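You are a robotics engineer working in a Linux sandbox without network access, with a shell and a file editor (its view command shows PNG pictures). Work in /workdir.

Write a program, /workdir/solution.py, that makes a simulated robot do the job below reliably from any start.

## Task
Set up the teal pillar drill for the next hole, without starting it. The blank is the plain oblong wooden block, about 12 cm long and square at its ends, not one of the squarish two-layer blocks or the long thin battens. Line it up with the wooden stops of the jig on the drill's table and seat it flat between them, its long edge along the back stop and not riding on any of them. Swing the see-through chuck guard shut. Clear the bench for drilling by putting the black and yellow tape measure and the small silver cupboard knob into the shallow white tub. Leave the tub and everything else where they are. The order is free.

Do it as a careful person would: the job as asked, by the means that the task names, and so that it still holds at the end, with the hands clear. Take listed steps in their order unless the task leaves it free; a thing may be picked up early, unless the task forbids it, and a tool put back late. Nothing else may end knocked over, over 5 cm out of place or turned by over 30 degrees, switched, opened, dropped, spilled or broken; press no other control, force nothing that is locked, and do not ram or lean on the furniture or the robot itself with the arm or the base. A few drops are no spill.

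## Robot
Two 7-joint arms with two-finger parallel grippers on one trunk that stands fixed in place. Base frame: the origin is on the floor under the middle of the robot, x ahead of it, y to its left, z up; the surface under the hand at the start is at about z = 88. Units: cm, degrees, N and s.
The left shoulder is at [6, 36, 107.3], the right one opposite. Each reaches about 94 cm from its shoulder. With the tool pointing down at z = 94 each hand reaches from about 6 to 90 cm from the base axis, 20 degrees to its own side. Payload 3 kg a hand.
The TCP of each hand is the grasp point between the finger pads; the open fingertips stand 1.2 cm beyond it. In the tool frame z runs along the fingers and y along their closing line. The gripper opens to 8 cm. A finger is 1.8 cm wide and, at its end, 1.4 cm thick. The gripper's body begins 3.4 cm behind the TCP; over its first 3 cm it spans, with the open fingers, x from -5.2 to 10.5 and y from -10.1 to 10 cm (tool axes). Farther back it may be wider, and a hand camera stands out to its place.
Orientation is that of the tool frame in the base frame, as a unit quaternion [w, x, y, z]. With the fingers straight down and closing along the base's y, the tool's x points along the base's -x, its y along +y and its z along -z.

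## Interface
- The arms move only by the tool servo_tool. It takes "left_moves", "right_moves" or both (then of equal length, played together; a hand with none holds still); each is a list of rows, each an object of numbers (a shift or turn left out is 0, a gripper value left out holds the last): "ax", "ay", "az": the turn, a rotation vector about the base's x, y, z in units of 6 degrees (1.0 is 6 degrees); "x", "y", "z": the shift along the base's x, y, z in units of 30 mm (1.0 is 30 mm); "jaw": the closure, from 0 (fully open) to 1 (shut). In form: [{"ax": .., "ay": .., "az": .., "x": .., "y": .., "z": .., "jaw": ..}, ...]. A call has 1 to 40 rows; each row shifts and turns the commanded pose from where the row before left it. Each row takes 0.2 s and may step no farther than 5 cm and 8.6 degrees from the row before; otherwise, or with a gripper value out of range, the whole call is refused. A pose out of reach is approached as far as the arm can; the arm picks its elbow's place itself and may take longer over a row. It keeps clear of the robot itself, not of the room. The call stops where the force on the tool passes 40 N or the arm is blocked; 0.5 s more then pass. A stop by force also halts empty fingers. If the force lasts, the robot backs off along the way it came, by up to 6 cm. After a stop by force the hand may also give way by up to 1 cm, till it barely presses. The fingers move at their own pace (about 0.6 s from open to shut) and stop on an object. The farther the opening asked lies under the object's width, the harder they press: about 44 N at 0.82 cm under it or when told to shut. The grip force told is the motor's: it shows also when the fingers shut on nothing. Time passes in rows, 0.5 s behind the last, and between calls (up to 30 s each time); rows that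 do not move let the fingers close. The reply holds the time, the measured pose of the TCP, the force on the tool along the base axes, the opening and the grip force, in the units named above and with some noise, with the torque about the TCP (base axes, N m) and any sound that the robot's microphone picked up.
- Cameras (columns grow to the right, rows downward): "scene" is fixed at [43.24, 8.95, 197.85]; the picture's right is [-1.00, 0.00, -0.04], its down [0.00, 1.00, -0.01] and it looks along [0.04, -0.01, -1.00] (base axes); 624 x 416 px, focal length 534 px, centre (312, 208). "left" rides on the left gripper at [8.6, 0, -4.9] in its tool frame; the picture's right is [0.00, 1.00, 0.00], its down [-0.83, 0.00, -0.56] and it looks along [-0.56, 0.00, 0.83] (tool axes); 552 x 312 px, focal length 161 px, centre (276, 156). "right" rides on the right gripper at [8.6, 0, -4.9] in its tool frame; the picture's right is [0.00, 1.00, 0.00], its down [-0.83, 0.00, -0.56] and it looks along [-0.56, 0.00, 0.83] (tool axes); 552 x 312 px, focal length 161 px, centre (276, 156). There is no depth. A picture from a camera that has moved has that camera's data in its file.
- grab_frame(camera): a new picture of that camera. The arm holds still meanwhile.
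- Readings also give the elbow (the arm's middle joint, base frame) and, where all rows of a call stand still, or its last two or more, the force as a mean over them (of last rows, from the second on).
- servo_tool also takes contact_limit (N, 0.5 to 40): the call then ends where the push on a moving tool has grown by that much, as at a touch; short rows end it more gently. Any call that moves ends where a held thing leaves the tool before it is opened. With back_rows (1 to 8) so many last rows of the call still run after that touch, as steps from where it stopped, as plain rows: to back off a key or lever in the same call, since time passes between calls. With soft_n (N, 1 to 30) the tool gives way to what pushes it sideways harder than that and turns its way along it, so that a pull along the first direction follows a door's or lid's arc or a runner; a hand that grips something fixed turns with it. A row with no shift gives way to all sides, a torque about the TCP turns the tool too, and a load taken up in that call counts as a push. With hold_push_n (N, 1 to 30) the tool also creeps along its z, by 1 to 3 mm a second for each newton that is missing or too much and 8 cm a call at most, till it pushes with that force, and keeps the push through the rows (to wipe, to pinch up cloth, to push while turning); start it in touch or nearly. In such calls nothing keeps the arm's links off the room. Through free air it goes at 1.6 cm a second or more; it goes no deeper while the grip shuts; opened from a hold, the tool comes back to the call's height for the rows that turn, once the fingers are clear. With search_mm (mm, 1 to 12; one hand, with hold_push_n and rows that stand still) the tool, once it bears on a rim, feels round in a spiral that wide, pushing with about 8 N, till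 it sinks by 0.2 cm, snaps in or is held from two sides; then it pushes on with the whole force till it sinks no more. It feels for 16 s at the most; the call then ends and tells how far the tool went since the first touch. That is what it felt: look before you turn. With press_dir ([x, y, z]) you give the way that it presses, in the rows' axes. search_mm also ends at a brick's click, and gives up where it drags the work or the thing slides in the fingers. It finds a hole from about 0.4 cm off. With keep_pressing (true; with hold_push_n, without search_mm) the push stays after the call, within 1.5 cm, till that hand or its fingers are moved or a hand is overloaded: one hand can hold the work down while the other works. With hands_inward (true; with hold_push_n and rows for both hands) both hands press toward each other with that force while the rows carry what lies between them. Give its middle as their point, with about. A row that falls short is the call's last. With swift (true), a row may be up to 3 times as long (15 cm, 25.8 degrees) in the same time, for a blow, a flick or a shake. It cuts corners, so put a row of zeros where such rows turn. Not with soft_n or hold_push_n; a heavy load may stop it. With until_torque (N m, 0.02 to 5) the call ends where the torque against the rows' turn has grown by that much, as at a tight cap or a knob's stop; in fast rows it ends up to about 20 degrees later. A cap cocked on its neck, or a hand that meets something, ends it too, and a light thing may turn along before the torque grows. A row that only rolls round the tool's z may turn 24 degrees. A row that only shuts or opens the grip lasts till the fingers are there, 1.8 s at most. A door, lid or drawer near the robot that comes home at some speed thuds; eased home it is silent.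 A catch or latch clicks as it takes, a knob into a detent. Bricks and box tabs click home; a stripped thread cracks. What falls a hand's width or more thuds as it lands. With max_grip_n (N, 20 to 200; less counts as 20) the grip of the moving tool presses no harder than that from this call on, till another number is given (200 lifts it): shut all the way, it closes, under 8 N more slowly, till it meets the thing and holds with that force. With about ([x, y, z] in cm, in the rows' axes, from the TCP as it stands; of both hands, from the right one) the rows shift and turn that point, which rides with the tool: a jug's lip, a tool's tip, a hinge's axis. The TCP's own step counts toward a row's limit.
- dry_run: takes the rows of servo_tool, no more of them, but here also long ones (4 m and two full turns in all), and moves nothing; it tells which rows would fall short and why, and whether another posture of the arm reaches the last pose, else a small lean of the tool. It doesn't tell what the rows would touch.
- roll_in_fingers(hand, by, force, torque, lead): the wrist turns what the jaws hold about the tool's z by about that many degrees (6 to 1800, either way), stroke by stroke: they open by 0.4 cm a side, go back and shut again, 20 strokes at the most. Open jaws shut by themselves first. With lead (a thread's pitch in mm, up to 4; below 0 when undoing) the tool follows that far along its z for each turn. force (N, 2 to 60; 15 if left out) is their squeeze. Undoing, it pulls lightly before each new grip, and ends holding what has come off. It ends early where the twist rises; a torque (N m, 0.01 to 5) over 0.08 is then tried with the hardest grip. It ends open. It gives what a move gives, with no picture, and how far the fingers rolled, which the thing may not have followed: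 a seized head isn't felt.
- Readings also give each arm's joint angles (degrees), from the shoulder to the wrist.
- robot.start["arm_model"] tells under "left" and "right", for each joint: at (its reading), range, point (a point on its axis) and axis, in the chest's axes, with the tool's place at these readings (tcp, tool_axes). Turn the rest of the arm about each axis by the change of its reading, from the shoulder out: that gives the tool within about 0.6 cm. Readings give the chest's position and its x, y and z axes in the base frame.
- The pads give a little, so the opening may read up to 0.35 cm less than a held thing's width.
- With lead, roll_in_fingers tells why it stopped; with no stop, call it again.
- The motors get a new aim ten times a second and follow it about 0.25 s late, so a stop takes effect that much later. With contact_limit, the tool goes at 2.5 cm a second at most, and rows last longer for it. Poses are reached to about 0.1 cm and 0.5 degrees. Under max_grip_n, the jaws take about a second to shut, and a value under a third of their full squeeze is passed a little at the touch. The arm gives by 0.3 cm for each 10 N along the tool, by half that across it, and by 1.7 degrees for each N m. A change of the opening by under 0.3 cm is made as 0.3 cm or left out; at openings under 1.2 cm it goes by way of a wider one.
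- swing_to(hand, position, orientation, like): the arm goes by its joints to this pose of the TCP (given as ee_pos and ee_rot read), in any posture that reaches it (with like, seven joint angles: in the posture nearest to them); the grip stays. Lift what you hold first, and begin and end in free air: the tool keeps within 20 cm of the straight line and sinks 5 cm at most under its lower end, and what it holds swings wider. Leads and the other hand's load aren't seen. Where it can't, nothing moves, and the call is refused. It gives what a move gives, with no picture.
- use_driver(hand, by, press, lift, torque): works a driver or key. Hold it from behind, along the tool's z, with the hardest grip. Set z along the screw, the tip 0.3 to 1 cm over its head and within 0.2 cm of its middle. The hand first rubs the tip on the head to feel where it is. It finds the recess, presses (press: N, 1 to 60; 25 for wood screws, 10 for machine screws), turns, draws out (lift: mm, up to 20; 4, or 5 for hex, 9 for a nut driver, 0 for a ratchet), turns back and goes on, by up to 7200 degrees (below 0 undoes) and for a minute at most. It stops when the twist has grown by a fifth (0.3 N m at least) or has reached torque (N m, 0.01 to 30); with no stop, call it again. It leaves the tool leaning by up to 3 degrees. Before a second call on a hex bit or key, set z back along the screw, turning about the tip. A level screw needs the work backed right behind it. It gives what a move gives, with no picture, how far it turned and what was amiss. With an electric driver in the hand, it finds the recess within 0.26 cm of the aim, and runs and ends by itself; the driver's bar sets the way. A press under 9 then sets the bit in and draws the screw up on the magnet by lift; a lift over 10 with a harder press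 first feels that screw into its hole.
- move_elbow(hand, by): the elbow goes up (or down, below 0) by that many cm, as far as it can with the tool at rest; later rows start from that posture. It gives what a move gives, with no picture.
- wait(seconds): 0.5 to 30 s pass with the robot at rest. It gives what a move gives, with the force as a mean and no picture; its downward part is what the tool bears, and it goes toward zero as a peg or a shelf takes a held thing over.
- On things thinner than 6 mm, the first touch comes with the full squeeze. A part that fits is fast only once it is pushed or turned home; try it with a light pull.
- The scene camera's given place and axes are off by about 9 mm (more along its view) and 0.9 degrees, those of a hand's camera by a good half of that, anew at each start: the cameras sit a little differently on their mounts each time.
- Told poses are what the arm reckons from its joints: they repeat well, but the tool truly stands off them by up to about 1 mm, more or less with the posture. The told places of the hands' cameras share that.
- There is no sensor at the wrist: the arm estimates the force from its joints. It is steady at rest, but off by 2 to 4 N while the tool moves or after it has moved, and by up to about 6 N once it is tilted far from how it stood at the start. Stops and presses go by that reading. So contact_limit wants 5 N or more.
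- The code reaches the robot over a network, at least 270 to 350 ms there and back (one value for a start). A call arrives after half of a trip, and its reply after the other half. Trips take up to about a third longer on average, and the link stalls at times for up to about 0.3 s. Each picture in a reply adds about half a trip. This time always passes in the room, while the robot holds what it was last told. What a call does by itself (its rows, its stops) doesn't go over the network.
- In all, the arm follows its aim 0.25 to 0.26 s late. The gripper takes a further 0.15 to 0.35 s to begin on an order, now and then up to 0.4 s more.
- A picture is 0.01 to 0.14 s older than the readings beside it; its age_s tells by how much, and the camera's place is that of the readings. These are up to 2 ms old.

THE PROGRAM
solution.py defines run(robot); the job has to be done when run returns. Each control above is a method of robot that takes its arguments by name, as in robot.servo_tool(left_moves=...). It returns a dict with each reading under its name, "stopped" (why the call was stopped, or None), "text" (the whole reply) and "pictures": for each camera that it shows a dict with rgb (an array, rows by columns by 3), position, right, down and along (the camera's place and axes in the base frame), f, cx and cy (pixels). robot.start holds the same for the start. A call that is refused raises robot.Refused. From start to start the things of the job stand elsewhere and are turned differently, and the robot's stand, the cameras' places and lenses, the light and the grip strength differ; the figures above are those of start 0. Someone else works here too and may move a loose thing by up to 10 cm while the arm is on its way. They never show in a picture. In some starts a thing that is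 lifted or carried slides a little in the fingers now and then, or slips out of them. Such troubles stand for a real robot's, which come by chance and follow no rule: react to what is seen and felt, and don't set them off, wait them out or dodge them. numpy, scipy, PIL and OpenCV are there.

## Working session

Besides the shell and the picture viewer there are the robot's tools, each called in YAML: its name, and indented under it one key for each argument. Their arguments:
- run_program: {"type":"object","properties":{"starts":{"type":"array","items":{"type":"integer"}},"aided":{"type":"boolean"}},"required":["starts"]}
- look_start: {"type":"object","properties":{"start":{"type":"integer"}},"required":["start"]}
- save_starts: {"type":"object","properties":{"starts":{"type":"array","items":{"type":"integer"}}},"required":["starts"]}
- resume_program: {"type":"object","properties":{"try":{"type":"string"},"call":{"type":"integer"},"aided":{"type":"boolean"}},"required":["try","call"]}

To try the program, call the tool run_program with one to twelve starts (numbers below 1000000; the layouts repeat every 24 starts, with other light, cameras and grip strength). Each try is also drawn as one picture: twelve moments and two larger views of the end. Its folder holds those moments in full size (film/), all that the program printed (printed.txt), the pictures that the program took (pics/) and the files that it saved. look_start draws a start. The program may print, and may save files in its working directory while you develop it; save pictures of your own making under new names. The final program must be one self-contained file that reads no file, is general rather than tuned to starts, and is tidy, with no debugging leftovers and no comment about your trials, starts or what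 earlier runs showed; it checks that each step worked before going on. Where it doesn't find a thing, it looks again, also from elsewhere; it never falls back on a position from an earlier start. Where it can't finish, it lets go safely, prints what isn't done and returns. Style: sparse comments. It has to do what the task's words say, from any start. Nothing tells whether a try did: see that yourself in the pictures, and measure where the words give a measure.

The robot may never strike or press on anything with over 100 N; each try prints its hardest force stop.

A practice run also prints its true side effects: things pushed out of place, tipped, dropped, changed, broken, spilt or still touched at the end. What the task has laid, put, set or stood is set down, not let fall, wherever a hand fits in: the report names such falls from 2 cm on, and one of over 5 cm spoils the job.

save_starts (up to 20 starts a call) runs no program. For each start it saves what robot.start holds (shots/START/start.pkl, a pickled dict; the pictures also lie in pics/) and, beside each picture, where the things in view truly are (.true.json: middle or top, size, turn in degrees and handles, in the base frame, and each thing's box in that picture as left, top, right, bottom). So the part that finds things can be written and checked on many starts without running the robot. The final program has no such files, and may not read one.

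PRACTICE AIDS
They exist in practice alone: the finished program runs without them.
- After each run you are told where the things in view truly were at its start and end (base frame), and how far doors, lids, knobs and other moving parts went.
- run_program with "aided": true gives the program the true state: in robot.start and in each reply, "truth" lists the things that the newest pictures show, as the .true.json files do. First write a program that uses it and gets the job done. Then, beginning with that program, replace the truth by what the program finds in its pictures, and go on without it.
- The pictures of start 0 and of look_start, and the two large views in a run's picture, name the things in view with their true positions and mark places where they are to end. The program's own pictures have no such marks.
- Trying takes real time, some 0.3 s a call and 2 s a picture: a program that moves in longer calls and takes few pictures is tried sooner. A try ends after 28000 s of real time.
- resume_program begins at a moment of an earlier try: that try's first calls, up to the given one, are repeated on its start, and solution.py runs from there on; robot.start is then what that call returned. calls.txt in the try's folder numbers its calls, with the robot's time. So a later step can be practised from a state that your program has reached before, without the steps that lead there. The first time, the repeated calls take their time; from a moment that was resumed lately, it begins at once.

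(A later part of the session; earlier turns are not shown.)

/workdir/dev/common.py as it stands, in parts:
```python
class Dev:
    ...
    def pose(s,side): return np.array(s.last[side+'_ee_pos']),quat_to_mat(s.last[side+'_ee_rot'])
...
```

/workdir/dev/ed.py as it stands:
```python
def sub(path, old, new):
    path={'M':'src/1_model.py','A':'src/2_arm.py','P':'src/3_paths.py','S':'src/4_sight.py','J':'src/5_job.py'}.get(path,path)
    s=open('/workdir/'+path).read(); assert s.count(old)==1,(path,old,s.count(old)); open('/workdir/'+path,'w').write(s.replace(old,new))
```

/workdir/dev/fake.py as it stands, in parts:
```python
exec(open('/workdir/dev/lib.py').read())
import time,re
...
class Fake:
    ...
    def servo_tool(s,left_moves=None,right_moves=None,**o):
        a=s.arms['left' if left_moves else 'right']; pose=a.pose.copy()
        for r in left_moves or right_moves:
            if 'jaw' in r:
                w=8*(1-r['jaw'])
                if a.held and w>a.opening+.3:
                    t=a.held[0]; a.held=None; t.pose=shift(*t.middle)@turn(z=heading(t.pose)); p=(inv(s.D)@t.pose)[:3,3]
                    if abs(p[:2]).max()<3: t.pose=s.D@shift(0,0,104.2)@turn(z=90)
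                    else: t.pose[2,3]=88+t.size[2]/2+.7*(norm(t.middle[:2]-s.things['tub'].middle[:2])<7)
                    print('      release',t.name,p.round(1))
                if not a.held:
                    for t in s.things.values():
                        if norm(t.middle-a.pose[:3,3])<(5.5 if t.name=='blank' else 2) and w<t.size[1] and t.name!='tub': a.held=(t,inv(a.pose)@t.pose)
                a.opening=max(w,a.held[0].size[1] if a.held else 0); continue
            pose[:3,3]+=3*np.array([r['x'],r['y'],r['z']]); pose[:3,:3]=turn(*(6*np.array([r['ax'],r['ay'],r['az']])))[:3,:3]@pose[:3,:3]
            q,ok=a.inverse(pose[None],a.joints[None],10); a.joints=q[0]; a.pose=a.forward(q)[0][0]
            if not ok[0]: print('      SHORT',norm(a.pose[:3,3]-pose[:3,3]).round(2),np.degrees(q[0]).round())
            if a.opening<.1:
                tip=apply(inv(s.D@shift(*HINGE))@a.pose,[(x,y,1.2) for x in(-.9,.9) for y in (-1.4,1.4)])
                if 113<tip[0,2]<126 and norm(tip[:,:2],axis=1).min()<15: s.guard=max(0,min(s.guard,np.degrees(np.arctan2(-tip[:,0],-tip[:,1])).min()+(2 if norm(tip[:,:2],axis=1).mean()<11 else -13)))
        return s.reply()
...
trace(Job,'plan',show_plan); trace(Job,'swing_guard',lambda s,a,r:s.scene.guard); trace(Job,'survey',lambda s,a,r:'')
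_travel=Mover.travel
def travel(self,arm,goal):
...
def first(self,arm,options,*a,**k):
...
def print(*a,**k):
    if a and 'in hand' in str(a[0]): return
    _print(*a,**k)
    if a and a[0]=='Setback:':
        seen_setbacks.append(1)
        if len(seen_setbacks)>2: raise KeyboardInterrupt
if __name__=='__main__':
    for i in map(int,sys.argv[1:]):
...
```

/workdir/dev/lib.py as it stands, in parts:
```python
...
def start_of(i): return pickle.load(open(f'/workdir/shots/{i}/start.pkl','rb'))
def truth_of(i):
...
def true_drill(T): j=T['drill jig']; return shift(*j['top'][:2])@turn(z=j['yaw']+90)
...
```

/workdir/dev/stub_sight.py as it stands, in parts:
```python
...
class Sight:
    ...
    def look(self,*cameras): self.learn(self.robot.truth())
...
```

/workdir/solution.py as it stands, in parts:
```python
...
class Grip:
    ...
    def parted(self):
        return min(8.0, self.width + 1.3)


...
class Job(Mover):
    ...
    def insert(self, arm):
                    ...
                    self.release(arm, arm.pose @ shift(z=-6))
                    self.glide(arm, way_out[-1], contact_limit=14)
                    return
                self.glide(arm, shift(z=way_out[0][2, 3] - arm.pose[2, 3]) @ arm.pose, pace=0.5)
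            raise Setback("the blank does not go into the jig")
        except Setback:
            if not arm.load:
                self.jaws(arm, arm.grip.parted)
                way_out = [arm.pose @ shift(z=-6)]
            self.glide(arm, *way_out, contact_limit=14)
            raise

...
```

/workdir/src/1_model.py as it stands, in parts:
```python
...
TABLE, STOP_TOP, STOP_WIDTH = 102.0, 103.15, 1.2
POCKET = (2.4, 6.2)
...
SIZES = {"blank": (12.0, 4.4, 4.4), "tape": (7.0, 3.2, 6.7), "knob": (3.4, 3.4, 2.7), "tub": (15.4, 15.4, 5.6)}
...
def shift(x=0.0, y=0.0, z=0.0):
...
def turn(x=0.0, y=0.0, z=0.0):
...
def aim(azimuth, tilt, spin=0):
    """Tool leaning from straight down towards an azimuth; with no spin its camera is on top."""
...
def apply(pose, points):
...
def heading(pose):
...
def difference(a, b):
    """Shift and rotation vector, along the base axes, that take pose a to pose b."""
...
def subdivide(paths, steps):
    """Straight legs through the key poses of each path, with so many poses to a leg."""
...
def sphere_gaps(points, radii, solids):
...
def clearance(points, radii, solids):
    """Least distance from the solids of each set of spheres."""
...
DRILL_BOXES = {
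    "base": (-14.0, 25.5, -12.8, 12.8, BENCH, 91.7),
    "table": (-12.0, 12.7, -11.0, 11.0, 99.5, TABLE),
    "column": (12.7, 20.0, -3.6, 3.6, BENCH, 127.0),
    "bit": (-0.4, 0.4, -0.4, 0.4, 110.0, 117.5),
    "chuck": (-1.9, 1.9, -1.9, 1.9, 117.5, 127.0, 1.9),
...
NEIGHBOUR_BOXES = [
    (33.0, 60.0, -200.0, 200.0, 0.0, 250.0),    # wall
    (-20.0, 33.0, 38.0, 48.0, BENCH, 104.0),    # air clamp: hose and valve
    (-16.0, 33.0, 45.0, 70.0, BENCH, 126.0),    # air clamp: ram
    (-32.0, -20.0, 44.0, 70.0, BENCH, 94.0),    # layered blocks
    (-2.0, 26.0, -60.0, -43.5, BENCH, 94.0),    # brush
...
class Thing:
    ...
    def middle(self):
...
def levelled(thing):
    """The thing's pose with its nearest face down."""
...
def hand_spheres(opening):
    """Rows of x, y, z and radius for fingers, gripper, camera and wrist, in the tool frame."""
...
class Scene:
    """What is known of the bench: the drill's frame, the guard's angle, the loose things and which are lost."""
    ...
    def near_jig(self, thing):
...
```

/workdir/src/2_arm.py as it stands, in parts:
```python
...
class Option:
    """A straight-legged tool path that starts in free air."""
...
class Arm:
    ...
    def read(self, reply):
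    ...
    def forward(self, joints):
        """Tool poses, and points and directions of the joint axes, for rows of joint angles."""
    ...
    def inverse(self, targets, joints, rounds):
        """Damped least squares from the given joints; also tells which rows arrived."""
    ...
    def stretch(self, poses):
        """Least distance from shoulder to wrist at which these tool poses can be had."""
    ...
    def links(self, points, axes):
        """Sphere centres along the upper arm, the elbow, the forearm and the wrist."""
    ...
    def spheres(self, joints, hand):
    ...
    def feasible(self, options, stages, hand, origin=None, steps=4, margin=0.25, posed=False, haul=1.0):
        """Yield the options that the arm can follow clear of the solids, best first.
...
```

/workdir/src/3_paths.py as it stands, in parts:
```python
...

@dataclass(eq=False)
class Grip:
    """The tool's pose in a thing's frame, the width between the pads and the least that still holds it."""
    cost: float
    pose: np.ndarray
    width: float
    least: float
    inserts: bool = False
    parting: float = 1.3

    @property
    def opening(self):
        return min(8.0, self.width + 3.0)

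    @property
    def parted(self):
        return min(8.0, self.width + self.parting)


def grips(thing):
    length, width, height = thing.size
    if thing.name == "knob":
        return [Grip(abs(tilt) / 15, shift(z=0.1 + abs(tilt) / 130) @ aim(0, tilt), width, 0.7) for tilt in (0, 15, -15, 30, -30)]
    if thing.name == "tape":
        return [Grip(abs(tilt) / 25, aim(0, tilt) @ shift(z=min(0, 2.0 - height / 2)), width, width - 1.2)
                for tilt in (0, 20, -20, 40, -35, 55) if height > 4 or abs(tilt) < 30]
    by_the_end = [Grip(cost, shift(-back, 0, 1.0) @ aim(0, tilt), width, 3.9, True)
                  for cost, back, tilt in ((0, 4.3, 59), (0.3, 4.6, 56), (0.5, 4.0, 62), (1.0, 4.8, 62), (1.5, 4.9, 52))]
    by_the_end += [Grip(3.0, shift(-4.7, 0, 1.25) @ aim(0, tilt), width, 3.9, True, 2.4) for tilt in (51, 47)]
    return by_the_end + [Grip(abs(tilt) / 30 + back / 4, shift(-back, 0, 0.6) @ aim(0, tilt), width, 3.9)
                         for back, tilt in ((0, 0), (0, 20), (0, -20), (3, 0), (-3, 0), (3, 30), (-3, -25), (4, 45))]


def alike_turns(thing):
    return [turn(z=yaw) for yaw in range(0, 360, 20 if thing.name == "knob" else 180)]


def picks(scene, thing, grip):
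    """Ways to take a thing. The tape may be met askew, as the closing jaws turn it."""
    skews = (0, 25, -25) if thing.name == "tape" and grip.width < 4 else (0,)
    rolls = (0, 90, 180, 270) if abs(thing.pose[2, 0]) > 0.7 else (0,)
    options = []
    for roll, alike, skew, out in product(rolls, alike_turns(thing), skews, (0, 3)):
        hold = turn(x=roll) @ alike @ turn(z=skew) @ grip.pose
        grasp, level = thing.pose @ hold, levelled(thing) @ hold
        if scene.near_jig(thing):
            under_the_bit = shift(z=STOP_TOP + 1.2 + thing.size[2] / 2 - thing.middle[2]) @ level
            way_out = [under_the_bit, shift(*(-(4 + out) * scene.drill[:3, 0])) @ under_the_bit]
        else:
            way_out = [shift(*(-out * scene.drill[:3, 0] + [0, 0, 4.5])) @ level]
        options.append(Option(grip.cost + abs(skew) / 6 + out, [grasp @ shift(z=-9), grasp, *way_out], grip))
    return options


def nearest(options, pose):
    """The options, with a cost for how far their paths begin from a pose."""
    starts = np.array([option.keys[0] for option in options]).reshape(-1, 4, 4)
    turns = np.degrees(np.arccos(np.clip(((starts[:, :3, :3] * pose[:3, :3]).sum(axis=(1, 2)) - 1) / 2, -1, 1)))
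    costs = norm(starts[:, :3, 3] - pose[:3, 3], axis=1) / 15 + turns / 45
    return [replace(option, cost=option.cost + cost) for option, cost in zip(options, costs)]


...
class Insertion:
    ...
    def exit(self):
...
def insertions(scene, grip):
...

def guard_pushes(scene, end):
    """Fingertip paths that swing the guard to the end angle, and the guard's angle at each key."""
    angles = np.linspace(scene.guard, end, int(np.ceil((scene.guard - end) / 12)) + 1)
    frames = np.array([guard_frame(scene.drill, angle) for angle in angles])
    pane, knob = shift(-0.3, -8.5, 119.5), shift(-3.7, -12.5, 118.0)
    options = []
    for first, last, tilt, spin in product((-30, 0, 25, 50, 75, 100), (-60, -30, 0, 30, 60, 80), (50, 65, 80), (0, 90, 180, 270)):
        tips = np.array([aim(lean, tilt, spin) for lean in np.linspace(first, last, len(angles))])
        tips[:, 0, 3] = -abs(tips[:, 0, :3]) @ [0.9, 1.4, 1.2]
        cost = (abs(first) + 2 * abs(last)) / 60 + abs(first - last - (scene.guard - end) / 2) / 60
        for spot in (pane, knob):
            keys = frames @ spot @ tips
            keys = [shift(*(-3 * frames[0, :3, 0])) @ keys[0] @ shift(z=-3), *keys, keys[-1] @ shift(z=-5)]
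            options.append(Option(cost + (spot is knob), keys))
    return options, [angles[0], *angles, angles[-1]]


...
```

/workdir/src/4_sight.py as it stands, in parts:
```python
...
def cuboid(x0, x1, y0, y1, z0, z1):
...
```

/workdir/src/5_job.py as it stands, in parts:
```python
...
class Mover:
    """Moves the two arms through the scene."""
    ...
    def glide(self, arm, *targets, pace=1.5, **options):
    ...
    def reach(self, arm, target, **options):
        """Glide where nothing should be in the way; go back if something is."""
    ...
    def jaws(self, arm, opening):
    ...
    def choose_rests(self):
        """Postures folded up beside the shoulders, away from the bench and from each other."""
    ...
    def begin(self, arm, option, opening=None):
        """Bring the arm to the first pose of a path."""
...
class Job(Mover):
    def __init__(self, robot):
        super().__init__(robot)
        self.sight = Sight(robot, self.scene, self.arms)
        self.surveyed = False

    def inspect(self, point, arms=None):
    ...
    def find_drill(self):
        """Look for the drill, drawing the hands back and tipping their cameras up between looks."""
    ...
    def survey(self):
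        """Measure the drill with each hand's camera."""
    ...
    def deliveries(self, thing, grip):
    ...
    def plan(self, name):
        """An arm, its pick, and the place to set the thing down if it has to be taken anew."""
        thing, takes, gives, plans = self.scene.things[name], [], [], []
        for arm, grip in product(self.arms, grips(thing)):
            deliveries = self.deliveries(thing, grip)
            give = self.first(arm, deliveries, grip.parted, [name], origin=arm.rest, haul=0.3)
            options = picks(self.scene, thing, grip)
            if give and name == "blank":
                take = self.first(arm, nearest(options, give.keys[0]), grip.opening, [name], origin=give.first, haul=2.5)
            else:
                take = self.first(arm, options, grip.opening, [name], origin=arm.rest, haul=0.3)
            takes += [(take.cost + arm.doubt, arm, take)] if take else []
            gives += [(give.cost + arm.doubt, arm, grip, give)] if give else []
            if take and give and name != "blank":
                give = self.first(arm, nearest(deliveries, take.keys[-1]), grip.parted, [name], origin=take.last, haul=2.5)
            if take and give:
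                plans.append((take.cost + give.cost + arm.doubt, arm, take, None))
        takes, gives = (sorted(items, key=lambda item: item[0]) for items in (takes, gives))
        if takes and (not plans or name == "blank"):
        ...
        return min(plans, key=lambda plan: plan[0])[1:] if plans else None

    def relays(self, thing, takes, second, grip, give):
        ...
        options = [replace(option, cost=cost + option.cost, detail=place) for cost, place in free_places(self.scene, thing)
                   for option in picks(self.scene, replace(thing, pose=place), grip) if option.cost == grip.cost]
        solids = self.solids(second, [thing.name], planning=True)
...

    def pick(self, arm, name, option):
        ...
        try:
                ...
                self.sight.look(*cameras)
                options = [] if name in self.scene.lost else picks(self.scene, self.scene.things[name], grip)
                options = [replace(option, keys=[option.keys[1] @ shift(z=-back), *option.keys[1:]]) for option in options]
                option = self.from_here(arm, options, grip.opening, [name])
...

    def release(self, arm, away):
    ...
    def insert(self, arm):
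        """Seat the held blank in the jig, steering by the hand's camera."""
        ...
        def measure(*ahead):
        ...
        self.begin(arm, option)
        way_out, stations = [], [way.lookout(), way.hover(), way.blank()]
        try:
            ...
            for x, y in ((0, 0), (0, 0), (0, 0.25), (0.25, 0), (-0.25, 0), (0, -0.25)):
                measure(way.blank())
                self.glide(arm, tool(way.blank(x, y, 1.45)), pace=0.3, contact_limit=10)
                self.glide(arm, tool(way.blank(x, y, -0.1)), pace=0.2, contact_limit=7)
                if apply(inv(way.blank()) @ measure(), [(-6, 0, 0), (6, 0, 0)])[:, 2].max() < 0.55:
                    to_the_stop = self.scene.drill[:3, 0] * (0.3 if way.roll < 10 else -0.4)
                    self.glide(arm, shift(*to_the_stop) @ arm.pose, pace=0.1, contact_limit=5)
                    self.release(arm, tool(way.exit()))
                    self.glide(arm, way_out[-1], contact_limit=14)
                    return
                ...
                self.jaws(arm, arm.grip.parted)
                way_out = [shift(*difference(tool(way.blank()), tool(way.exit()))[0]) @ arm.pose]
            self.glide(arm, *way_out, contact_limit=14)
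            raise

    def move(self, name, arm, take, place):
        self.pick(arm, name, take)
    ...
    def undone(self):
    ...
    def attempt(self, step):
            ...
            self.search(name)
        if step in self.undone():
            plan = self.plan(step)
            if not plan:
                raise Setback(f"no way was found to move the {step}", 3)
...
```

```bash
cd /workdir && cat > /tmp/s18.py <<'E'
exec(open('/workdir/dev/lib.py').read())
np.set_printoptions(suppress=True,linewidth=220)
st=start_of(18); T=truth_of(18); D=true_drill(T)
sc=Scene(); sc.drill=D; arm=Arm('left',st)
solids=sc.solids()
names=['bench',*DRILL_BOXES,'s1','s2','s3','s4',*['n']*len(NEIGHBOUR_BOXES),'pane','bar','wing','knob']
th=Thing('blank',None,SIZES['blank'])
for g in grips(th)[5:7]:
  hand=hand_spheres(g.parted)
  for o in insertions(sc,g):
    w=o.detail
    if w.side==1 and w.roll in(22,24) and w.front in (3,1):
        p=subdivide([o.keys],2)[0]
        gaps=np.array([clearance(apply(p,hand[:,:3]),hand[:,3],[s]) for s in solids])
        print(g.pose[0,3],w,'\n  st',arm.stretch(p).round(1),'\n  gap',gaps.min(0).round(2),[names[k] for k in gaps.argmin(0)])
        seeds=np.clip(np.radians([10,0,0,95,0,70,-40])+arm.random.normal(size=(200,7))*[.7,.5,.7,.4,1.1,.7,1.6],arm.low,arm.high)
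        q,ok=arm.inverse(np.array([p[6]]*200),seeds,80)
        print('  ok',ok.sum(),np.degrees(q[ok][:3]).round(),clearance(arm.links(*arm.forward(q[ok])[1:]),arm.LINK_RADII,solids).round(1)[:8] if ok.any() else '')
print(np.degrees(arm.low),np.degrees(arm.high))
E
OMP_NUM_THREADS=1 python /tmp/s18.py
```

```text
-4.7 Insertion(side=1, roll=22, front=3) 
  st [67.5 68.5 69.5 70.2 71.3 71.1 71.  71.3 71.8 69.5 67.5] 
  gap [ 3.26  5.26  3.31 -1.19  0.21  0.21  0.21 -1.1   0.12  3.56  3.26] ['n', 'n', 'pane', 'pane', 'pane', 'pane', 'pane', 'pane', 'pane', 'pane', 'n']
  ok 129 [[-12.  60.  24.  44.  34.  66.  67.]
 [ -5.  58.   7.  42.  50.  70.  64.]
 [  5.  60. -18.  41.  71.  77.  61.]] [ 0.4  0.3  0.1  0.2 -0.7 -1.   0.4  0.3]
-4.7 Insertion(side=1, roll=22, front=1) 
  st [69.5 70.4 71.4 71.2 71.3 71.1 71.  71.3 71.8 70.5 69.5] 
  gap [ 3.26  5.26  3.32 -0.99  0.21  0.21  0.21 -1.1   0.12  3.56  3.26] ['n', 'n', 'pane', 'pane', 'pane', 'pane', 'pane', 'pane', 'pane', 'pane', 'n']
  ok 123 [[-17.  62.  36.  44.  23.  64.  70.]
 [ 11.  62. -34.  41.  85.  81.  60.]
 [  2.  59. -11.  41.  65.  75.  62.]] [ 0.6 -0.8  0.3  0.4  0.3  0.4  0.3  0.3]
-4.7 Insertion(side=1, roll=24, front=3) 
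  st [67.  67.9 68.9 69.7 70.7 70.6 70.5 70.8 71.3 69.  67. ] 
  gap [ 3.26  5.26  3.31 -1.19 -0.23 -0.23 -0.23 -1.58 -0.07  3.56  3.26] ['n', 'n', 'pane', 'pane', 'pane', 'pane', 'pane', 'pane', 'pane', 'pane', 'n']
  ok 120 [[ -6.  56.   9.  47.  49.  67.  61.]
 [  0.  56.  -4.  46.  61.  71.  59.]
 [  6.  57. -18.  46.  72.  74.  57.]] [ 0.2  0.1 -0.  -2.5  0.3  0.2  0.2  0.3]
-4.7 Insertion(side=1, roll=24, front=1) 
  st [68.9 69.8 70.9 70.7 70.7 70.6 70.5 70.8 71.3 70.  68.9] 
  gap [ 3.26  5.26  3.31 -1.17 -0.23 -0.23 -0.23 -1.58 -0.07  3.56  3.26] ['n', 'n', 'pane', 'pane', 'pane', 'pane', 'pane', 'pane', 'pane', 'pane', 'n']
  ok 116 [[  3.  56. -11.  46.  66.  73.  58.]
 [ -8.  56.  15.  48.  44.  66.  62.]
 [  9.  58. -26.  45.  79.  77.  57.]] [ 0.1  0.2 -0.4 -0.9  0.1  0.1  0.1  0.2]
-4.7 Insertion(side=1, roll=22, front=3) 
  st [67.1 68.1 69.1 69.9 71.  70.9 70.7 71.  71.4 69.2 67.1] 
  gap [ 4.38  4.52  2.52 -1.98  0.29  0.29  0.29 -0.77 -0.51  2.77  4.38] ['n', 'pane', 'pane', 'pane', 'pane', 'pane', 'pane', 'pane', 'pane', 'pane', 'n']
  ok 133 [[  8.  58. -22.  44.  71.  75.  61.]
 [ -3.  56.   5.  45.  48.  68.  65.]
 [  8.  58. -23.  44.  71.  75.  61.]] [-1.4 -1.2 -1.4 -1.2 -1.  -1.2 -1.4 -1.2]
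-4.7 Insertion(side=1, roll=22, front=1) 
  st [69.  70.  71.  70.9 71.  70.9 70.7 71.  71.4 70.1 69. ] 
  gap [ 4.38  4.52  2.52 -1.52  0.29  0.29  0.29 -0.77 -0.51  2.77  4.38] ['n', 'pane', 'pane', 'pane', 'pane', 'pane', 'pane', 'pane', 'pane', 'pane', 'n']
  ok 118 [[ 14.  61. -38.  43.  84.  80.  61.]
 [-14.  58.  29.  47.  26.  63.  70.]
 [-28.  82.  90.  46. -42.  66.  91.]] [-1.9 -0.9 -1.1 -1.2 -1.6 -1.5 -1.4 -1.1]
-4.7 Insertion(side=1, roll=24, front=3) 
  st [66.5 67.5 68.5 69.3 70.4 70.3 70.2 70.5 70.9 68.6 66.5] 
  gap [ 4.38  4.52  2.52 -1.98 -0.11 -0.11 -0.11 -1.11 -0.79  2.77  4.38] ['n', 'pane', 'pane', 'pane', 'pane', 'pane', 'pane', 'pane', 'pane', 'pane', 'n']
  ok 143 [[-17.  57.  33.  52.  24.  59.  68.]
 [-13.  55.  25.  51.  31.  60.  66.]
 [  1.  54.  -5.  49.  57.  68.  60.]] [-1.  -1.1 -1.4 -1.4 -1.4 -1.3 -1.6 -1.4]
-4.7 Insertion(side=1, roll=24, front=1) 
  st [68.4 69.4 70.4 70.3 70.4 70.3 70.2 70.5 70.9 69.5 68.4] 
  gap [ 4.38  4.52  2.52 -1.91 -0.11 -0.11 -0.11 -1.11 -0.79  2.77  4.38] ['n', 'pane', 'pane', 'pane', 'pane', 'pane', 'pane', 'pane', 'pane', 'pane', 'n']
  ok 124 [[  4.  54. -10.  49.  61.  69.  59.]
 [  9.  55. -21.  48.  70.  72.  58.]
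 [ -2.  54.   2.  50.  51.  66.  61.]] [-1.4 -1.5 -1.3 -2.6 -1.4 -1.4 -1.4 -1.4]
[-159.  -94. -159.   28. -159.  -28. -204.] [159.  94. 159. 162. 159. 150. 114.]
```

```bash
cd /workdir && python - <<'E'
import sys,re; sys.path.insert(0,'dev')
from ed import sub
sub('P','''    by_the_end += [Grip(3.0, shift(-4.7, 0, 1.25) @ aim(0, tilt), width, 3.9, True, 2.4) for tilt in (51, 47)]
''','')
sub('P','''    parting: float = 1.3
''','')
sub('P','self.width + self.parting','self.width + 1.3')
s=open('src/3_paths.py').read()
a=s.index('@dataclass\nclass Insertion'); b=s.index('def guard_pushes')
s=s[:a]+'''@dataclass
class Insertion:
    """The blank's poses in the drill's frame: from the side it comes, leaning to the front by roll.

    An arm that can't reach so far lays it askew on the stops, to be nudged in.
    """
    side: int
    front: float
    roll: float
    askew: float

    def blank(self, x=0.0, y=0.0, z=0.0):
        half, angle = SIZES["blank"][1] / 2, np.radians(self.roll)
        x += half * (np.cos(angle) - np.sin(angle) - 1) + (STOP_TOP - TABLE) / 2 * np.tan(angle)
        z += TABLE + half * (np.cos(angle) + np.sin(angle))
        place = shift(-2) @ turn(z=self.side * self.askew) if self.askew else np.eye(4)
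        return place @ shift(x, self.side * y, z) @ turn(y=-self.roll) @ turn(z=-90 * self.side)

    def entry(self):
        return self.blank(-self.front - 3, 13, 3.2)

    def lookout(self):
        return self.blank(-self.front, 9, 2.4)

    def hover(self):
        return self.blank(z=1.7)

    def end(self):
        return self.blank(z=STOP_TOP - TABLE if self.askew else 0)


def insertions(scene, grip):
    options = []
    manners = [(roll, 0) for roll in (0, 4, 8, 12)] + [(0, askew) for askew in (6, 9, 12, 15, 19, 24)]
    for side, front, (roll, askew) in product((-1, 1), (6, 3, 0, -2), manners):
        way = Insertion(side, front, roll, askew)
        keys = [scene.drill @ pose @ grip.pose for pose in (way.entry(), way.lookout(), way.hover(), way.end())]
        cost = grip.cost + (side > 0) + (6 - front) / 3 + (30 + askew / 1.5 if askew else roll / 1.5)
        options.append(Option(cost, keys + [keys[-1] @ shift(z=-6), keys[0]], way))
    return options


def fingertips(azimuth, tilt, spin):
    """The shut tool, with the foremost corner of its fingertips at x = 0."""
    tool = aim(azimuth, tilt, spin)
    return shift(-abs(tool[0, :3]) @ [0.9, 1.4, 1.2]) @ tool


def nudges(scene):
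    """Fingertip paths that push the blank off the stop it rides on most, their direction, and where that leaves the blank."""
    blank = scene.things["blank"]
    pose = inv(scene.drill) @ blank.pose
    pose = pose @ turn(z=-90 * np.sign(pose[1, 0]))
    (u, v), askew, half = pose[:2, 3], np.radians(heading(pose)), np.array(SIZES["blank"])[[1, 0, 2]] / 2
    seat = shift(z=TABLE + half[2])
    if abs(askew) > 0.55 or abs(u) > 3.4 or abs(v) > 4:
        return [], None, None

    def overhang(way):
        inward = turn(z=way)[:3, 0]
        corners = apply(pose, [corner for corner in cuboid(*np.outer(half, [-1, 1]).ravel()) if corner[2] < 0 > corner @ inward])
        beyond = -corners @ inward - abs(inward[:2]) @ POCKET
        return (beyond.mean() if way % 180 else beyond.max()) + 0.25 * corners[:, 2].mean()

    way = max((0, 90, 180, 270), key=overhang)
    inward = turn(z=way)[:3, 0]
    spot = -inward * half + [0, 0 if way % 180 else inward[0] * np.clip(13 * askew / max(-u * inward[0], 0.2), -4.5, 4.5), 0]
    start, end = apply(np.array([pose, seat]), [spot])[:, 0]
    sideways = start - end - (start - end) @ inward * inward
    end = end + sideways * max(0, 1 - 0.5 * abs((start - end) @ inward) / (norm(sideways[:2]) + 1e-6))
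    options = []
    for azimuth, tilt, spin, height in product(range(-90, 91, 15), (30, 45, 55, 62, 70), (0, 90, 180, 270), (104.7, 105.4)):
        tool = turn(z=way) @ fingertips(azimuth, tilt, spin)
        before, after = (scene.drill @ shift(*(point - gap * inward)[:2], height) @ tool for point, gap in ((start, 1.2), (end, 0.5)))
        options.append(Option(abs(azimuth) / 45 + height - 104.7 + (spin > 0), [before @ shift(z=-7), before, after, before, before @ shift(z=-7)]))
    return options, scene.drill[:3, :3] @ inward, replace(blank, pose=scene.drill @ seat @ turn(z=90))


'''+s[b:]
s=s.replace('''        tips = np.array([aim(lean, tilt, spin) for lean in np.linspace(first, last, len(angles))])
        tips[:, 0, 3] = -abs(tips[:, 0, :3]) @ [0.9, 1.4, 1.2]
''','''        tips = np.array([fingertips(lean, tilt, spin) for lean in np.linspace(first, last, len(angles))])
''')
open('src/3_paths.py','w').write(s)
sub('J','''                    to_the_stop = self.scene.drill[:3, 0] * (0.3 if way.roll < 10 else -0.4)
                    self.glide(arm, shift(*to_the_stop) @ arm.pose, pace=0.1, contact_limit=5)
                    self.release(arm, tool(way.exit()))
''','''                    if not way.askew:
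                        self.glide(arm, shift(*self.scene.drill[:3, 0] * 0.3) @ arm.pose, pace=0.1, contact_limit=5)
                    self.release(arm, arm.pose @ shift(z=-6))
''')
sub('J','''                way_out = [shift(*difference(tool(way.blank()), tool(way.exit()))[0]) @ arm.pose]
''','''                way_out = [arm.pose @ shift(z=-6)]
''')
sub('J','[way.lookout(), way.hover(), way.blank()]','[way.lookout(), way.hover(), way.end()]')
sub('J','''                measure(way.blank())
                self.glide(arm, tool(way.blank(x, y, 1.45)), pace=0.3, contact_limit=10)
                self.glide(arm, tool(way.blank(x, y, -0.1)), pace=0.2, contact_limit=7)
                if apply(inv(way.blank()) @ measure(), [(-6, 0, 0), (6, 0, 0)])[:, 2].max() < 0.55:
''','''                measure(way.end())
                self.glide(arm, tool(way.blank(x, y, 1.45)), pace=0.3, contact_limit=10)
                self.glide(arm, tool(shift(x, y, -0.1) @ way.end()), pace=0.2, contact_limit=7)
                if apply(inv(way.end()) @ measure(), [(-6, 0, 0), (6, 0, 0)])[:, 2].max() < 0.55:
''')
sub('J','way.blank(x, y, 1.45)','shift(x, y, -0.25) @ way.hover()')
sub('J','''    def move(self, name, arm, take, place):''','''    def nudge(self):
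        """Push a blank that rides on the stops towards its seat; tells whether there was a way to."""
        options, inward, seated = nudges(self.scene)
        found = []
        for arm in self.arms if options else []:
            solids = self.solids(arm, ["blank"], planning=True)
            stages = [solids + self.scene.things["blank"].solids()] * 3 + [solids] + [solids + seated.solids()] * 5
            option = next(arm.feasible(options, stages, hand_spheres(0), steps=2), None)
            found += [(option.cost + arm.doubt + 3 * arm.parked, arm, option)] if option else []
        if found:
            _, arm, option = min(found, key=lambda item: item[0])
            self.begin(arm, option, 0)
            away, before, after, *_ = option.keys
            self.reach(arm, before, pace=1.0)
            self.glide(arm, shift(*0.75 * inward) @ after, pace=0.15, contact_limit=7)
            self.glide(arm, before, away)
            self.jaws(arm, 8)
            self.sight.look(arm.side)
        return bool(found)

    def move(self, name, arm, take, place):''')
sub('J','''        if step in self.undone():
            plan = self.plan(step)
''','''        if step == "blank" and not self.scene.seated():
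            self.nudged = (self.nudged + 1) % 6
            if self.nudged and self.nudge():
                return
        if step in self.undone():
            self.nudged = 0
            plan = self.plan(step)
''')
sub('J','self.surveyed = False\n','self.surveyed, self.nudged = False, 0\n')
s=open('dev/fake.py').read()
s=s.replace("if abs(p[:2]).max()<3: t.pose=s.D@shift(0,0,104.2)@turn(z=90)","if abs(p[:2]).max()<1: t.pose=s.D@shift(0,0,104.2)@turn(z=90)\n                    elif abs(p[:2]).max()<3: t.pose[2,3]=105.35; s.seq=[shift(0,.4,104.8)@turn(x=5.5),shift(0,-.4,104.8)@turn(x=-5.5),shift(0,0,104.2)]")
s=s.replace("_travel=Mover.travel","""_nudge=Job.nudge
def nudge(self):
    t=time.time(); r=_nudge(self)
    if r: f=self.robot; f.things['blank'].pose=f.D@f.seq.pop(0)@turn(z=90); self.sight.look()
    print('   nudge',r,[(a.side,(inv(self.scene.drill)@a.pose)[:3,2:].T.round(2).tolist()) for a in self.arms if not a.parked],f'{time.time()-t:.1f}s'); return r
Job.nudge=nudge
_travel=Mover.travel""")
open('dev/fake.py','w').write(s)
E
export OMP_NUM_THREADS=1; timeout 550 python dev/fake.py 18
```

```text
== start 18
   survey  1.0s
   nudge False [('left', [[0.74, 0.43, -0.52], [-19.71, -9.61, 115.67]])] 0.0s
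   plan blank NONE 1.1s
Setback: no way was found to move the blank
   nudge False [('left', [[0.74, 0.43, -0.52], [-19.71, -9.61, 115.67]])] 0.0s
   plan blank NONE 1.1s
Setback: no way was found to move the blank
   plan knob left cost 3.3 grip [0.  0.  0.3] tilt -30 relay (array([-20., -26.]), 0) 8.2s
      carry knob left n 5 len 34 hmax 6 umin -29 risky 0 tilt 15 1s
      release knob [-20.  -26.   88.9]
   plan knob right cost 1.4 grip [0.  0.  0.1] tilt 0 relay None 4.4s
      carry knob right n 3 len 20 hmax 10 umin -20 risky 0 tilt 2 0s
      release knob [-18.5 -43.7  90.5]
   plan tape right cost 11.2 grip [0.8 0.  1.1] tilt -35 relay None 5.1s
      carry tape right n 2 len 45 hmax 10 umin -25 risky 0 tilt 2 1s
      release tape [-13.9 -46.8  91.3]
   nudge False [('right', [[0.54, 0.2, -0.82], [-18.41, -48.47, 98.59]])] 0.0s
   plan blank NONE 1.1s
Setback: no way was found to move the blank
GAVE UP
  calls 76 28s
```

```bash
cd /workdir && cat > /tmp/s18.py <<'E'
exec(open('/workdir/dev/lib.py').read())
np.set_printoptions(suppress=True,linewidth=220)
st=start_of(18); T=truth_of(18); D=true_drill(T)
sc=Scene(); sc.drill=D; arm=Arm('left',st)
solids=sc.solids()
names=['bench',*DRILL_BOXES,'s1','s2','s3','s4',*['n']*len(NEIGHBOUR_BOXES),'pane','bar','wing','knob']
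th=Thing('blank',None,SIZES['blank'])
for g in [grips(th)[k] for k in (0,3)]:
  hand=hand_spheres(g.parted)
  for o in insertions(sc,g):
    w=o.detail
    if w.side==1 and w.askew in(12,15) and w.front in (0,-2):
        p=subdivide([o.keys],4)[0]
        gaps=np.array([clearance(apply(p,hand[:,:3]),hand[:,3],[s]) for s in solids])
        print(g.pose[0,3],w,'\n  st',arm.stretch(p).round(1)[::2],'\n  gap',gaps.min(0).round(1),names[gaps.min(1).argmin()])
        seeds=np.clip(np.radians([10,0,0,95,0,70,-40])+arm.random.normal(size=(200,7))*[.7,.5,.7,.4,1.1,.7,1.6],arm.low,arm.high)
        q,ok=arm.inverse(np.array([p[12]]*200),seeds,80)
        if ok.any():
            G=np.array([sphere_gaps(arm.links(*arm.forward(q[ok])[1:]),arm.LINK_RADII,[s]) for s in solids]); b=G.min((0,2)).argmax()
            print('  ok',ok.sum(),np.degrees(q[ok][b]).round(),G[:,b].min(0).round(1),names[G[:,b].min(1).argmin()])
E
OMP_NUM_THREADS=1 python /tmp/s18.py
```

```text
-4.3 Insertion(side=1, front=0, roll=0, askew=12) 
  st [67.1 68.4 69.9 70.  70.5 70.4 70.4 70.3 70.3 68.6 67.1] 
  gap [3.2 4.  4.8 4.7 4.4 2.6 1.1 0.9 0.6 0.7 0.8 0.9 1.  1.1 0.8 0.9 1.5 2.4 4.  4.9 3.2] pane
  ok 110 [-20.  60.  40.  50.  26.  66.  91.] [38.4 33.3 26.6 26.5 24.7 18.7 12.4  3.6  2.2  3.5  5.3  9.1  6.9] bar
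-4.3 Insertion(side=1, front=0, roll=0, askew=15) 
  st [65.2 66.7 68.2 68.7 69.4 69.4 69.3 69.  68.9 67.  65.2] 
  gap [3.8 4.6 5.1 4.6 4.1 2.2 0.7 0.5 0.2 0.4 0.5 0.6 0.7 0.8 0.4 0.4 1.  2.1 3.7 5.4 3.8] pane
  ok 113 [-21.  56.  37.  57.  31.  61.  90.] [39.9 34.7 29.  27.4 25.4 19.2 12.9  2.6  1.5  2.9  5.   9.2  5.9] bar
-4.3 Insertion(side=1, front=-2, roll=0, askew=12) 
  st [69.  70.4 71.8 71.  70.5 70.4 70.4 70.3 70.3 69.6 69. ] 
  gap [2.7 3.6 4.4 4.9 4.4 3.6 2.  1.4 0.6 0.7 0.8 0.9 1.  1.1 0.8 0.9 1.5 2.7 4.3 4.6 2.7] pane
  ok 103 [-20.  60.  39.  50.  27.  66.  91.] [38.5 33.3 26.7 26.5 24.7 18.6 12.4  3.6  2.2  3.5  5.2  9.   6.9] bar
-4.3 Insertion(side=1, front=-2, roll=0, askew=15) 
  st [67.2 68.7 70.2 69.6 69.4 69.4 69.3 69.  68.9 67.9 67.2] 
  gap [3.3 4.  4.8 4.8 4.4 3.2 1.6 1.  0.2 0.4 0.5 0.6 0.7 0.8 0.4 0.4 1.  2.3 4.  5.1 3.3] pane
  ok 96 [-18.  54.  31.  56.  37.  63.  88.] [40.2 34.1 29.5 27.  24.8 18.8 12.5  2.5  1.4  2.7  4.5  8.6  5.8] bar
-4.8 Insertion(side=1, front=0, roll=0, askew=12) 
  st [67.  68.3 69.7 69.8 70.2 70.2 70.2 70.  70.  68.4 67. ] 
  gap [2.1 2.9 3.7 4.5 4.5 3.4 1.7 0.8 1.2 1.2 1.2 1.2 1.2 0.8 0.9 1.4 2.3 3.5 5.1 3.8 2.1] pane
  ok 113 [-15.  57.  25.  50.  44.  69.  85.] [39.2 32.7 28.3 26.  24.  18.  11.9  4.2  3.4  4.3  5.3  8.7  7.5] bar
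-4.8 Insertion(side=1, front=0, roll=0, askew=15) 
  st [65.  66.5 68.  68.4 69.1 69.1 69.  68.7 68.6 66.7 65. ] 
  gap [2.7 3.5 4.2 4.8 4.4 3.1 1.3 0.4 0.9 0.9 0.9 0.9 0.9 0.4 0.4 1.  1.9 3.2 4.9 4.4 2.7] pane
  ok 99 [  3.  52. -11.  56.  74.  75.  79.] [40.  31.3 28.3 25.5 21.5 15.9  9.8  2.9  2.7  2.7  2.8  5.8  6.4] bar
-4.8 Insertion(side=1, front=-2, roll=0, askew=12) 
  st [68.9 70.3 71.7 70.8 70.2 70.2 70.2 70.  70.  69.4 68.9] 
  gap [1.6 2.5 3.3 4.1 4.6 4.1 2.5 1.3 1.2 1.2 1.2 1.2 1.2 0.8 0.9 1.4 2.3 3.7 5.3 3.5 1.6] pane
  ok 123 [-15.  57.  26.  50.  43.  69.  85.] [39.2 32.8 28.2 26.1 24.1 18.1 12.   4.2  3.4  4.3  5.4  8.8  7.5] bar
-4.8 Insertion(side=1, front=-2, roll=0, askew=15) 
  st [67.  68.5 70.  69.4 69.1 69.1 69.  68.7 68.6 67.7 67. ] 
  gap [2.2 2.9 3.7 4.5 4.5 4.  2.1 0.9 0.9 0.9 0.9 0.9 0.9 0.4 0.4 1.  1.9 3.4 5.1 4.  2.2] pane
  ok 104 [  3.  52. -12.  55.  74.  75.  79.] [40.  31.3 28.2 25.5 21.4 15.8  9.7  2.9  2.7  2.7  2.7  5.7  6.4] bar
```

```bash
cd /workdir && cat > /tmp/d.py <<'E'
import sys; sys.argv=['x']
exec(open('/workdir/dev/fake.py').read().split("if __name__")[0])
np.set_printoptions(suppress=True,linewidth=220)
j=Job(Fake(18)); j.find_drill(); j.choose_rests(); j.survey(); sc=j.scene; th=sc.things['blank']
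names=['bench',*DRILL_BOXES,'s1','s2','s3','s4',*['n']*len(NEIGHBOUR_BOXES),'tape','knob','tub','tub','pane','bar','wing','gknob']
print((inv(sc.drill)@th.pose).round(2))
for arm in j.arms:
  for g in grips(th):
    give=j.first(arm,j.deliveries(th,g),g.parted,['blank'],origin=arm.rest,haul=.3)
    take=j.first(arm,picks(sc,th,g),g.opening,['blank'],origin=arm.rest,haul=.3)
    hand=hand_spheres(g.opening); info=[]
    for o in picks(sc,th,g):
        p=subdivide([o.keys],4)[0]; gaps=np.array([clearance(apply(p,hand[:,:3]),hand[:,3],[s]) for s in sc.solids(['blank'])])
        if arm.stretch(p).max()<74: info.append(f"{arm.stretch(p).max():.0f} {gaps.min():.1f} {names[gaps.min(1).argmin()]}@{gaps.min(0).argmin()}")
    print(arm.side,g.pose[0,3],round(np.degrees(np.arctan2(g.pose[0,2],-g.pose[2,2]))),give and give.detail,take and round(take.cost,1),info)
E
OMP_NUM_THREADS=1 python /tmp/d.py
```

```text
   survey  1.1s
[[ -0.99  -0.16   0.    -0.1 ]
 [  0.16  -0.99   0.   -20.1 ]
 [  0.     0.     1.    90.2 ]
 [  0.     0.     0.     1.  ]]Traceback (most recent call last):
  File "/tmp/d.py", line 6, in <module>
    print((inv(sc.drill)@th.pose).round(2))
    ~~~~~^^^^^^^^^^^^^^^^^^^^^^^^^^^^^^^^^^
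  File "<string>", line 84, in print
ValueError: The truth value of an array with more than one element is ambiguous. Use a.any() or a.all()
```

```bash
cd /workdir && sed -i "s/if a and a\[0\]=='Setback:':/if a and str(a[0])=='Setback:':/" dev/fake.py && OMP_NUM_THREADS=1 python /tmp/d.py | tail -26
```

```text
right -4.3 59 None None ['68 -2.5 table@8', '68 -1.3 table@7']
right -4.6 56 None None ['68 -2.8 table@8', '68 -1.7 table@7']
right -4.0 62 None None ['69 -2.1 table@8', '69 -1.4 table@8']
right -4.8 62 None None ['68 -2.1 table@8', '68 -1.0 table@8']
right -4.9 52 None None ['68 -2.9 table@8', '68 -2.0 table@7']
right 0.0 0 None None []
right 0.0 20 None None []
right 0.0 -20 None None []
right -3.0 0 None None []
right 3.0 0 None None []
right -3.0 30 None None ['73 -2.6 table@1', '73 -2.6 table@1']
right 3.0 -25 None None []
right -4.0 45 None None ['70 -2.7 table@8', '70 -2.7 table@8']
left -4.3 59 Insertion(side=1, front=0, roll=0, askew=12) None ['67 -2.5 table@8', '67 -1.3 table@7']
left -4.6 56 Insertion(side=1, front=0, roll=0, askew=12) None ['67 -2.8 table@8', '67 -1.7 table@7']
left -4.0 62 Insertion(side=1, front=0, roll=0, askew=12) None ['67 -2.1 table@8', '67 -1.4 table@8']
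left -4.8 62 Insertion(side=1, front=0, roll=0, askew=12) None ['67 -2.1 table@8', '67 -1.0 table@8']
left -4.9 52 None None ['67 -2.9 table@8', '67 -2.0 table@7']
left 0.0 0 None None []
left 0.0 20 None None []
left 0.0 -20 None None []
left -3.0 0 None None []
left 3.0 0 None None []
left -3.0 30 None None ['72 -2.6 table@1', '72 -2.6 table@1']
left 3.0 -25 None None ['73 -2.3 table@3', '73 -2.3 table@3']
left -4.0 45 None None ['68 -2.7 table@8', '68 -2.7 table@8']
```

```bash
cd /workdir && python - <<'E'
import sys,re; sys.path.insert(0,'dev')
from ed import sub
s=open('src/3_paths.py').read()
a=s.index('def picks('); b=s.index('def nearest')
s=s[:a]+'''def ways_out(scene, thing):
    """Pairs of shifts that lift a thing clear, each with a cost. On the jig it has to stay under the bit."""
    if scene.near_jig(thing):
        rise = STOP_TOP + 1.2 + thing.size[2] / 2 - thing.middle[2]
        ways = [(0, [(0, 0, rise), (-5, v, rise)]) for v in (-4, 0, 4)]
    else:
        ways = [(0, [(0, 0, 2), (0, 0, 4.5)])]
        ways += [(3, [(u / 3, v / 3, 1.5), (u, v, 4.5)]) for u, v in ((-4, 0), (-3, -4), (-3, 4), (-8, 0))]
    ways = [(cost, np.array([shift(*scene.drill[:3, :3] @ step) for step in steps])) for cost, steps in ways]
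    body, solids = thing.spheres(), scene.solids([thing.name])[1:]
    return [(cost, steps) for cost, steps in ways if not cost or clearance(apply(steps @ thing.pose, body[:, :3]), body[:, 3], solids).min() > 0.5]


def picks(thing, grip, ways=((0, [shift(z=4.5)]),)):
    """Ways to take a thing. The tape may be met askew, as the closing jaws turn it."""
    skews = (0, 25, -25) if thing.name == "tape" and grip.width < 4 else (0,)
    rolls = (0, 90, 180, 270) if abs(thing.pose[2, 0]) > 0.7 else (0,)
    options, level = [], levelled(thing)
    for roll, alike, skew in product(rolls, alike_turns(thing), skews):
        hold = turn(x=roll) @ alike @ turn(z=skew) @ grip.pose
        approach = [thing.pose @ hold @ shift(z=-9), thing.pose @ hold]
        options += [Option(grip.cost + abs(skew) / 6 + cost, [*approach, *(steps @ level @ hold)], grip) for cost, steps in ways]
    return options


'''+s[b:]
open('src/3_paths.py','w').write(s)
sub('J','''            options = picks(self.scene, thing, grip)
''','''            options = picks(thing, grip, ways_out(self.scene, thing))
''')
sub('J','for option in picks(self.scene, replace(thing, pose=place), grip) if','for option in picks(replace(thing, pose=place), grip) if')
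sub('J','''                options = [] if name in self.scene.lost else picks(self.scene, self.scene.things[name], grip)
''','''                thing = self.scene.things[name]
                options = [] if name in self.scene.lost else picks(thing, grip, ways_out(self.scene, thing))
''')
sub('P','''    if abs(askew) > 0.55 or abs(u) > 3.4 or abs(v) > 4:
''','''    if not scene.near_jig(blank) or abs(askew) > 0.55 or abs(u) > 3.4 or abs(v) > 4:
''')
E
export OMP_NUM_THREADS=1; timeout 550 python dev/fake.py 18
```

```text
== start 18
   survey  1.1s
   nudge False [('left', [[0.74, 0.43, -0.52], [-19.71, -9.61, 115.67]])] 0.0s
   plan blank NONE 1.4s
Setback: no way was found to move the blank
   nudge False [('left', [[0.74, 0.43, -0.52], [-19.71, -9.61, 115.67]])] 0.0s
   plan blank NONE 1.3s
Setback: no way was found to move the blank
   plan knob left cost 3.3 grip [0.  0.  0.3] tilt -30 relay (array([-20., -26.]), 0) 8.5s
      carry knob left n 5 len 34 hmax 6 umin -29 risky 0 tilt 12 0s
      release knob [-20.  -26.   88.9]
   plan knob right cost 1.4 grip [0.  0.  0.1] tilt 0 relay None 5.3s
      carry knob right n 4 len 22 hmax 10 umin -22 risky 0 tilt 8 0s
      release knob [-18.5 -43.7  90.5]
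   plan tape right cost 11.2 grip [0.8 0.  1.1] tilt -35 relay None 5.5s
      carry tape right n 2 len 45 hmax 10 umin -26 risky 0 tilt 2 0s
      release tape [-13.9 -46.8  91.3]
   nudge False [('right', [[0.54, 0.2, -0.82], [-18.41, -48.47, 98.59]])] 0.0s
   plan blank NONE 1.3s
Setback: no way was found to move the blank
GAVE UP
  calls 78 30s
```

```bash
cd /workdir && cat > /tmp/d.py <<'E'
import sys; sys.argv=['x']
exec(open('/workdir/dev/fake.py').read().split("if __name__")[0])
np.set_printoptions(suppress=True,linewidth=220)
j=Job(Fake(18)); j.find_drill(); j.choose_rests(); j.survey(); sc=j.scene; th=sc.things['blank']
names=['bench',*DRILL_BOXES,'s1','s2','s3','s4',*['n']*len(NEIGHBOUR_BOXES),'tape','knob','tub','tub','pane','bar','wing','gknob']
arm=j.arms[1]
for g in [grips(th)[k] for k in (0,3)]:
    hand=hand_spheres(g.opening)
    for o in picks(th,g,ways_out(sc,th)):
        p=subdivide([o.keys],4)[0]; gaps=np.array([clearance(apply(p,hand[:,:3]),hand[:,3],[s]) for s in sc.solids(['blank'])])
        if arm.stretch(p).max()<74: print(f"{arm.stretch(p).max():.0f}",gaps.min(0).round(1),[names[k] for k in gaps.argmin(0)][:5])
    print(hand[sphere_gaps(apply(p[4],hand[:,:3]),hand[:,3],sc.solids(['blank'])).argmin()])
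E
OMP_NUM_THREADS=1 python /tmp/d.py | tail -26
```

```text
   survey  1.1s
67 [ 0.7  0.3  0.3  0.7 -0.2 -0.5 -0.7 -0.9 -1.  -1.6 -1.8 -1.8 -2.5] ['table', 'table', 'table', 'table', 'table']
67 [ 0.7  0.3  0.3  0.7 -0.2 -0.1 -0.   0.2  0.1 -0.2 -0.9 -0.9 -1.2] ['table', 'table', 'table', 'table', 'table']
67 [ 0.7  0.3  0.3  0.7 -0.2 -0.2 -0.1  0.1  0.1  0.2  0.1  0.5  1.2] ['table', 'table', 'table', 'table', 'table']
67 [ 0.7  0.3  0.3  0.7 -0.2 -0.2 -0.2 -0.  -0.1 -0.2 -1.  -1.6 -1.3] ['table', 'table', 'table', 'table', 'table']
67 [ 0.7  0.3  0.3  0.7 -0.2  0.2  0.6  0.8  0.6  0.5  0.5  0.8  1.1] ['table', 'table', 'table', 'table', 'table']
[  0.   -7.  -12.6   2.8]
67 [ 1.7  1.3  1.1  0.6 -0.4  0.1  0.3  0.1 -0.3 -0.8 -1.1 -1.5 -2.1] ['table', 'table', 'base', 'base', 'base']
67 [ 1.7  1.3  1.1  0.6 -0.4  0.   0.4  0.8  0.9  0.2 -0.2 -0.2 -0.9] ['table', 'table', 'base', 'base', 'base']
67 [ 1.7  1.3  1.1  0.6 -0.4  0.   0.4  0.8  0.8  0.4  0.3  0.7  1.3] ['table', 'table', 'base', 'base', 'base']
67 [ 1.7  1.3  1.1  0.6 -0.4  0.   0.2  0.4  0.3  0.1 -0.5 -0.8 -1. ] ['table', 'table', 'base', 'base', 'base']
67 [ 1.7  1.3  1.1  0.6 -0.4  0.   0.4  0.8  1.1  1.3  1.1  1.2  1.7] ['table', 'table', 'base', 'base', 'base']
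[-1.35 -9.7  -3.9   0.5 ]
```

```bash
cd /workdir && python - <<'E'
import sys,re; sys.path.insert(0,'dev')
from ed import sub
sub('P','''    """Ways to take a thing. The tape may be met askew, as the closing jaws turn it."""
    skews = (0, 25, -25) if thing.name == "tape" and grip.width < 4 else (0,)
''','''    """Ways to take a thing. It may be met askew, as the closing jaws turn it."""
    skews = {"blank": (0, 10, -10, 20, -20), "tape": (0, 25, -25), "knob": (0,)}[thing.name] if grip.width < 5 else (0,)
''')
sub('P','''        hold = turn(x=roll) @ alike @ turn(z=skew) @ grip.pose
''','''        hold = turn(x=roll) @ alike @ shift(grip.pose[0, 3]) @ turn(z=skew) @ shift(-grip.pose[0, 3]) @ grip.pose
''')
sub('P','''grip.cost + abs(skew) / 6 + cost,''','''grip.cost + abs(skew) / (6 if thing.name == "tape" else 2) + cost,''')
E
export OMP_NUM_THREADS=1; timeout 550 python dev/fake.py 18
```

```text
== start 18
   survey  1.0s
   nudge False [('left', [[0.74, 0.43, -0.52], [-19.71, -9.61, 115.67]])] 0.0s
   plan blank left cost 24.3 grip [-4.9  0.   1. ] tilt 52 relay (array([-14., -26.]), 0) 3.0s
      carry blank left n 1 len 14 hmax 5 umin -14 risky 0 tilt 0 0s
      release blank [-14.3 -27.7  89.8]
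   nudge False [('left', [[0.79, 0.0, -0.62], [-24.42, -26.0, 95.51]])] 0.0s
   plan blank left cost 11.4 grip [-4.  0.  1.] tilt 62 relay None 7.9s
       left Insertion(side=1, front=0, roll=0, askew=12) 51.7
      carry blank left n 15 len 111 hmax 18 umin -35 risky 34 tilt 52 6s
      release blank [ -2.    0.  105.3]
   nudge False [('left', [[0.18, -0.86, -0.47], [-8.47, 16.0, 108.4]])] 0.1s
   plan blank NONE 1.2s
Setback: no way was found to move the blank
   plan knob left cost 3.3 grip [0.  0.  0.3] tilt -30 relay (array([-24., -26.]), 0) 8.1s
      carry knob left n 4 len 32 hmax 5 umin -29 risky 0 tilt 11 1s
      release knob [-24.  -26.   88.9]
   plan knob right cost 1.3 grip [0.  0.  0.1] tilt 0 relay None 4.8s
      carry knob right n 2 len 20 hmax 10 umin -24 risky 0 tilt 2 0s
      release knob [-17.6 -43.   90.5]
   plan tape right cost 11.5 grip [0.8 0.  1.1] tilt -35 relay None 5.3s
      carry tape right n 2 len 45 hmax 10 umin -25 risky 0 tilt 2 0s
      release tape [-14.8 -46.6  91.4]
   nudge False [('right', [[0.29, 0.5, -0.82], [-16.91, -50.85, 98.59]])] 0.1s
   plan blank NONE 1.3s
Setback: no way was found to move the blank
   nudge False [('right', [[0.29, 0.5, -0.82], [-16.91, -50.85, 98.59]])] 0.1s
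   plan blank NONE 1.2s
Setback: no way was found to move the blank
GAVE UP
  calls 125 47s
```

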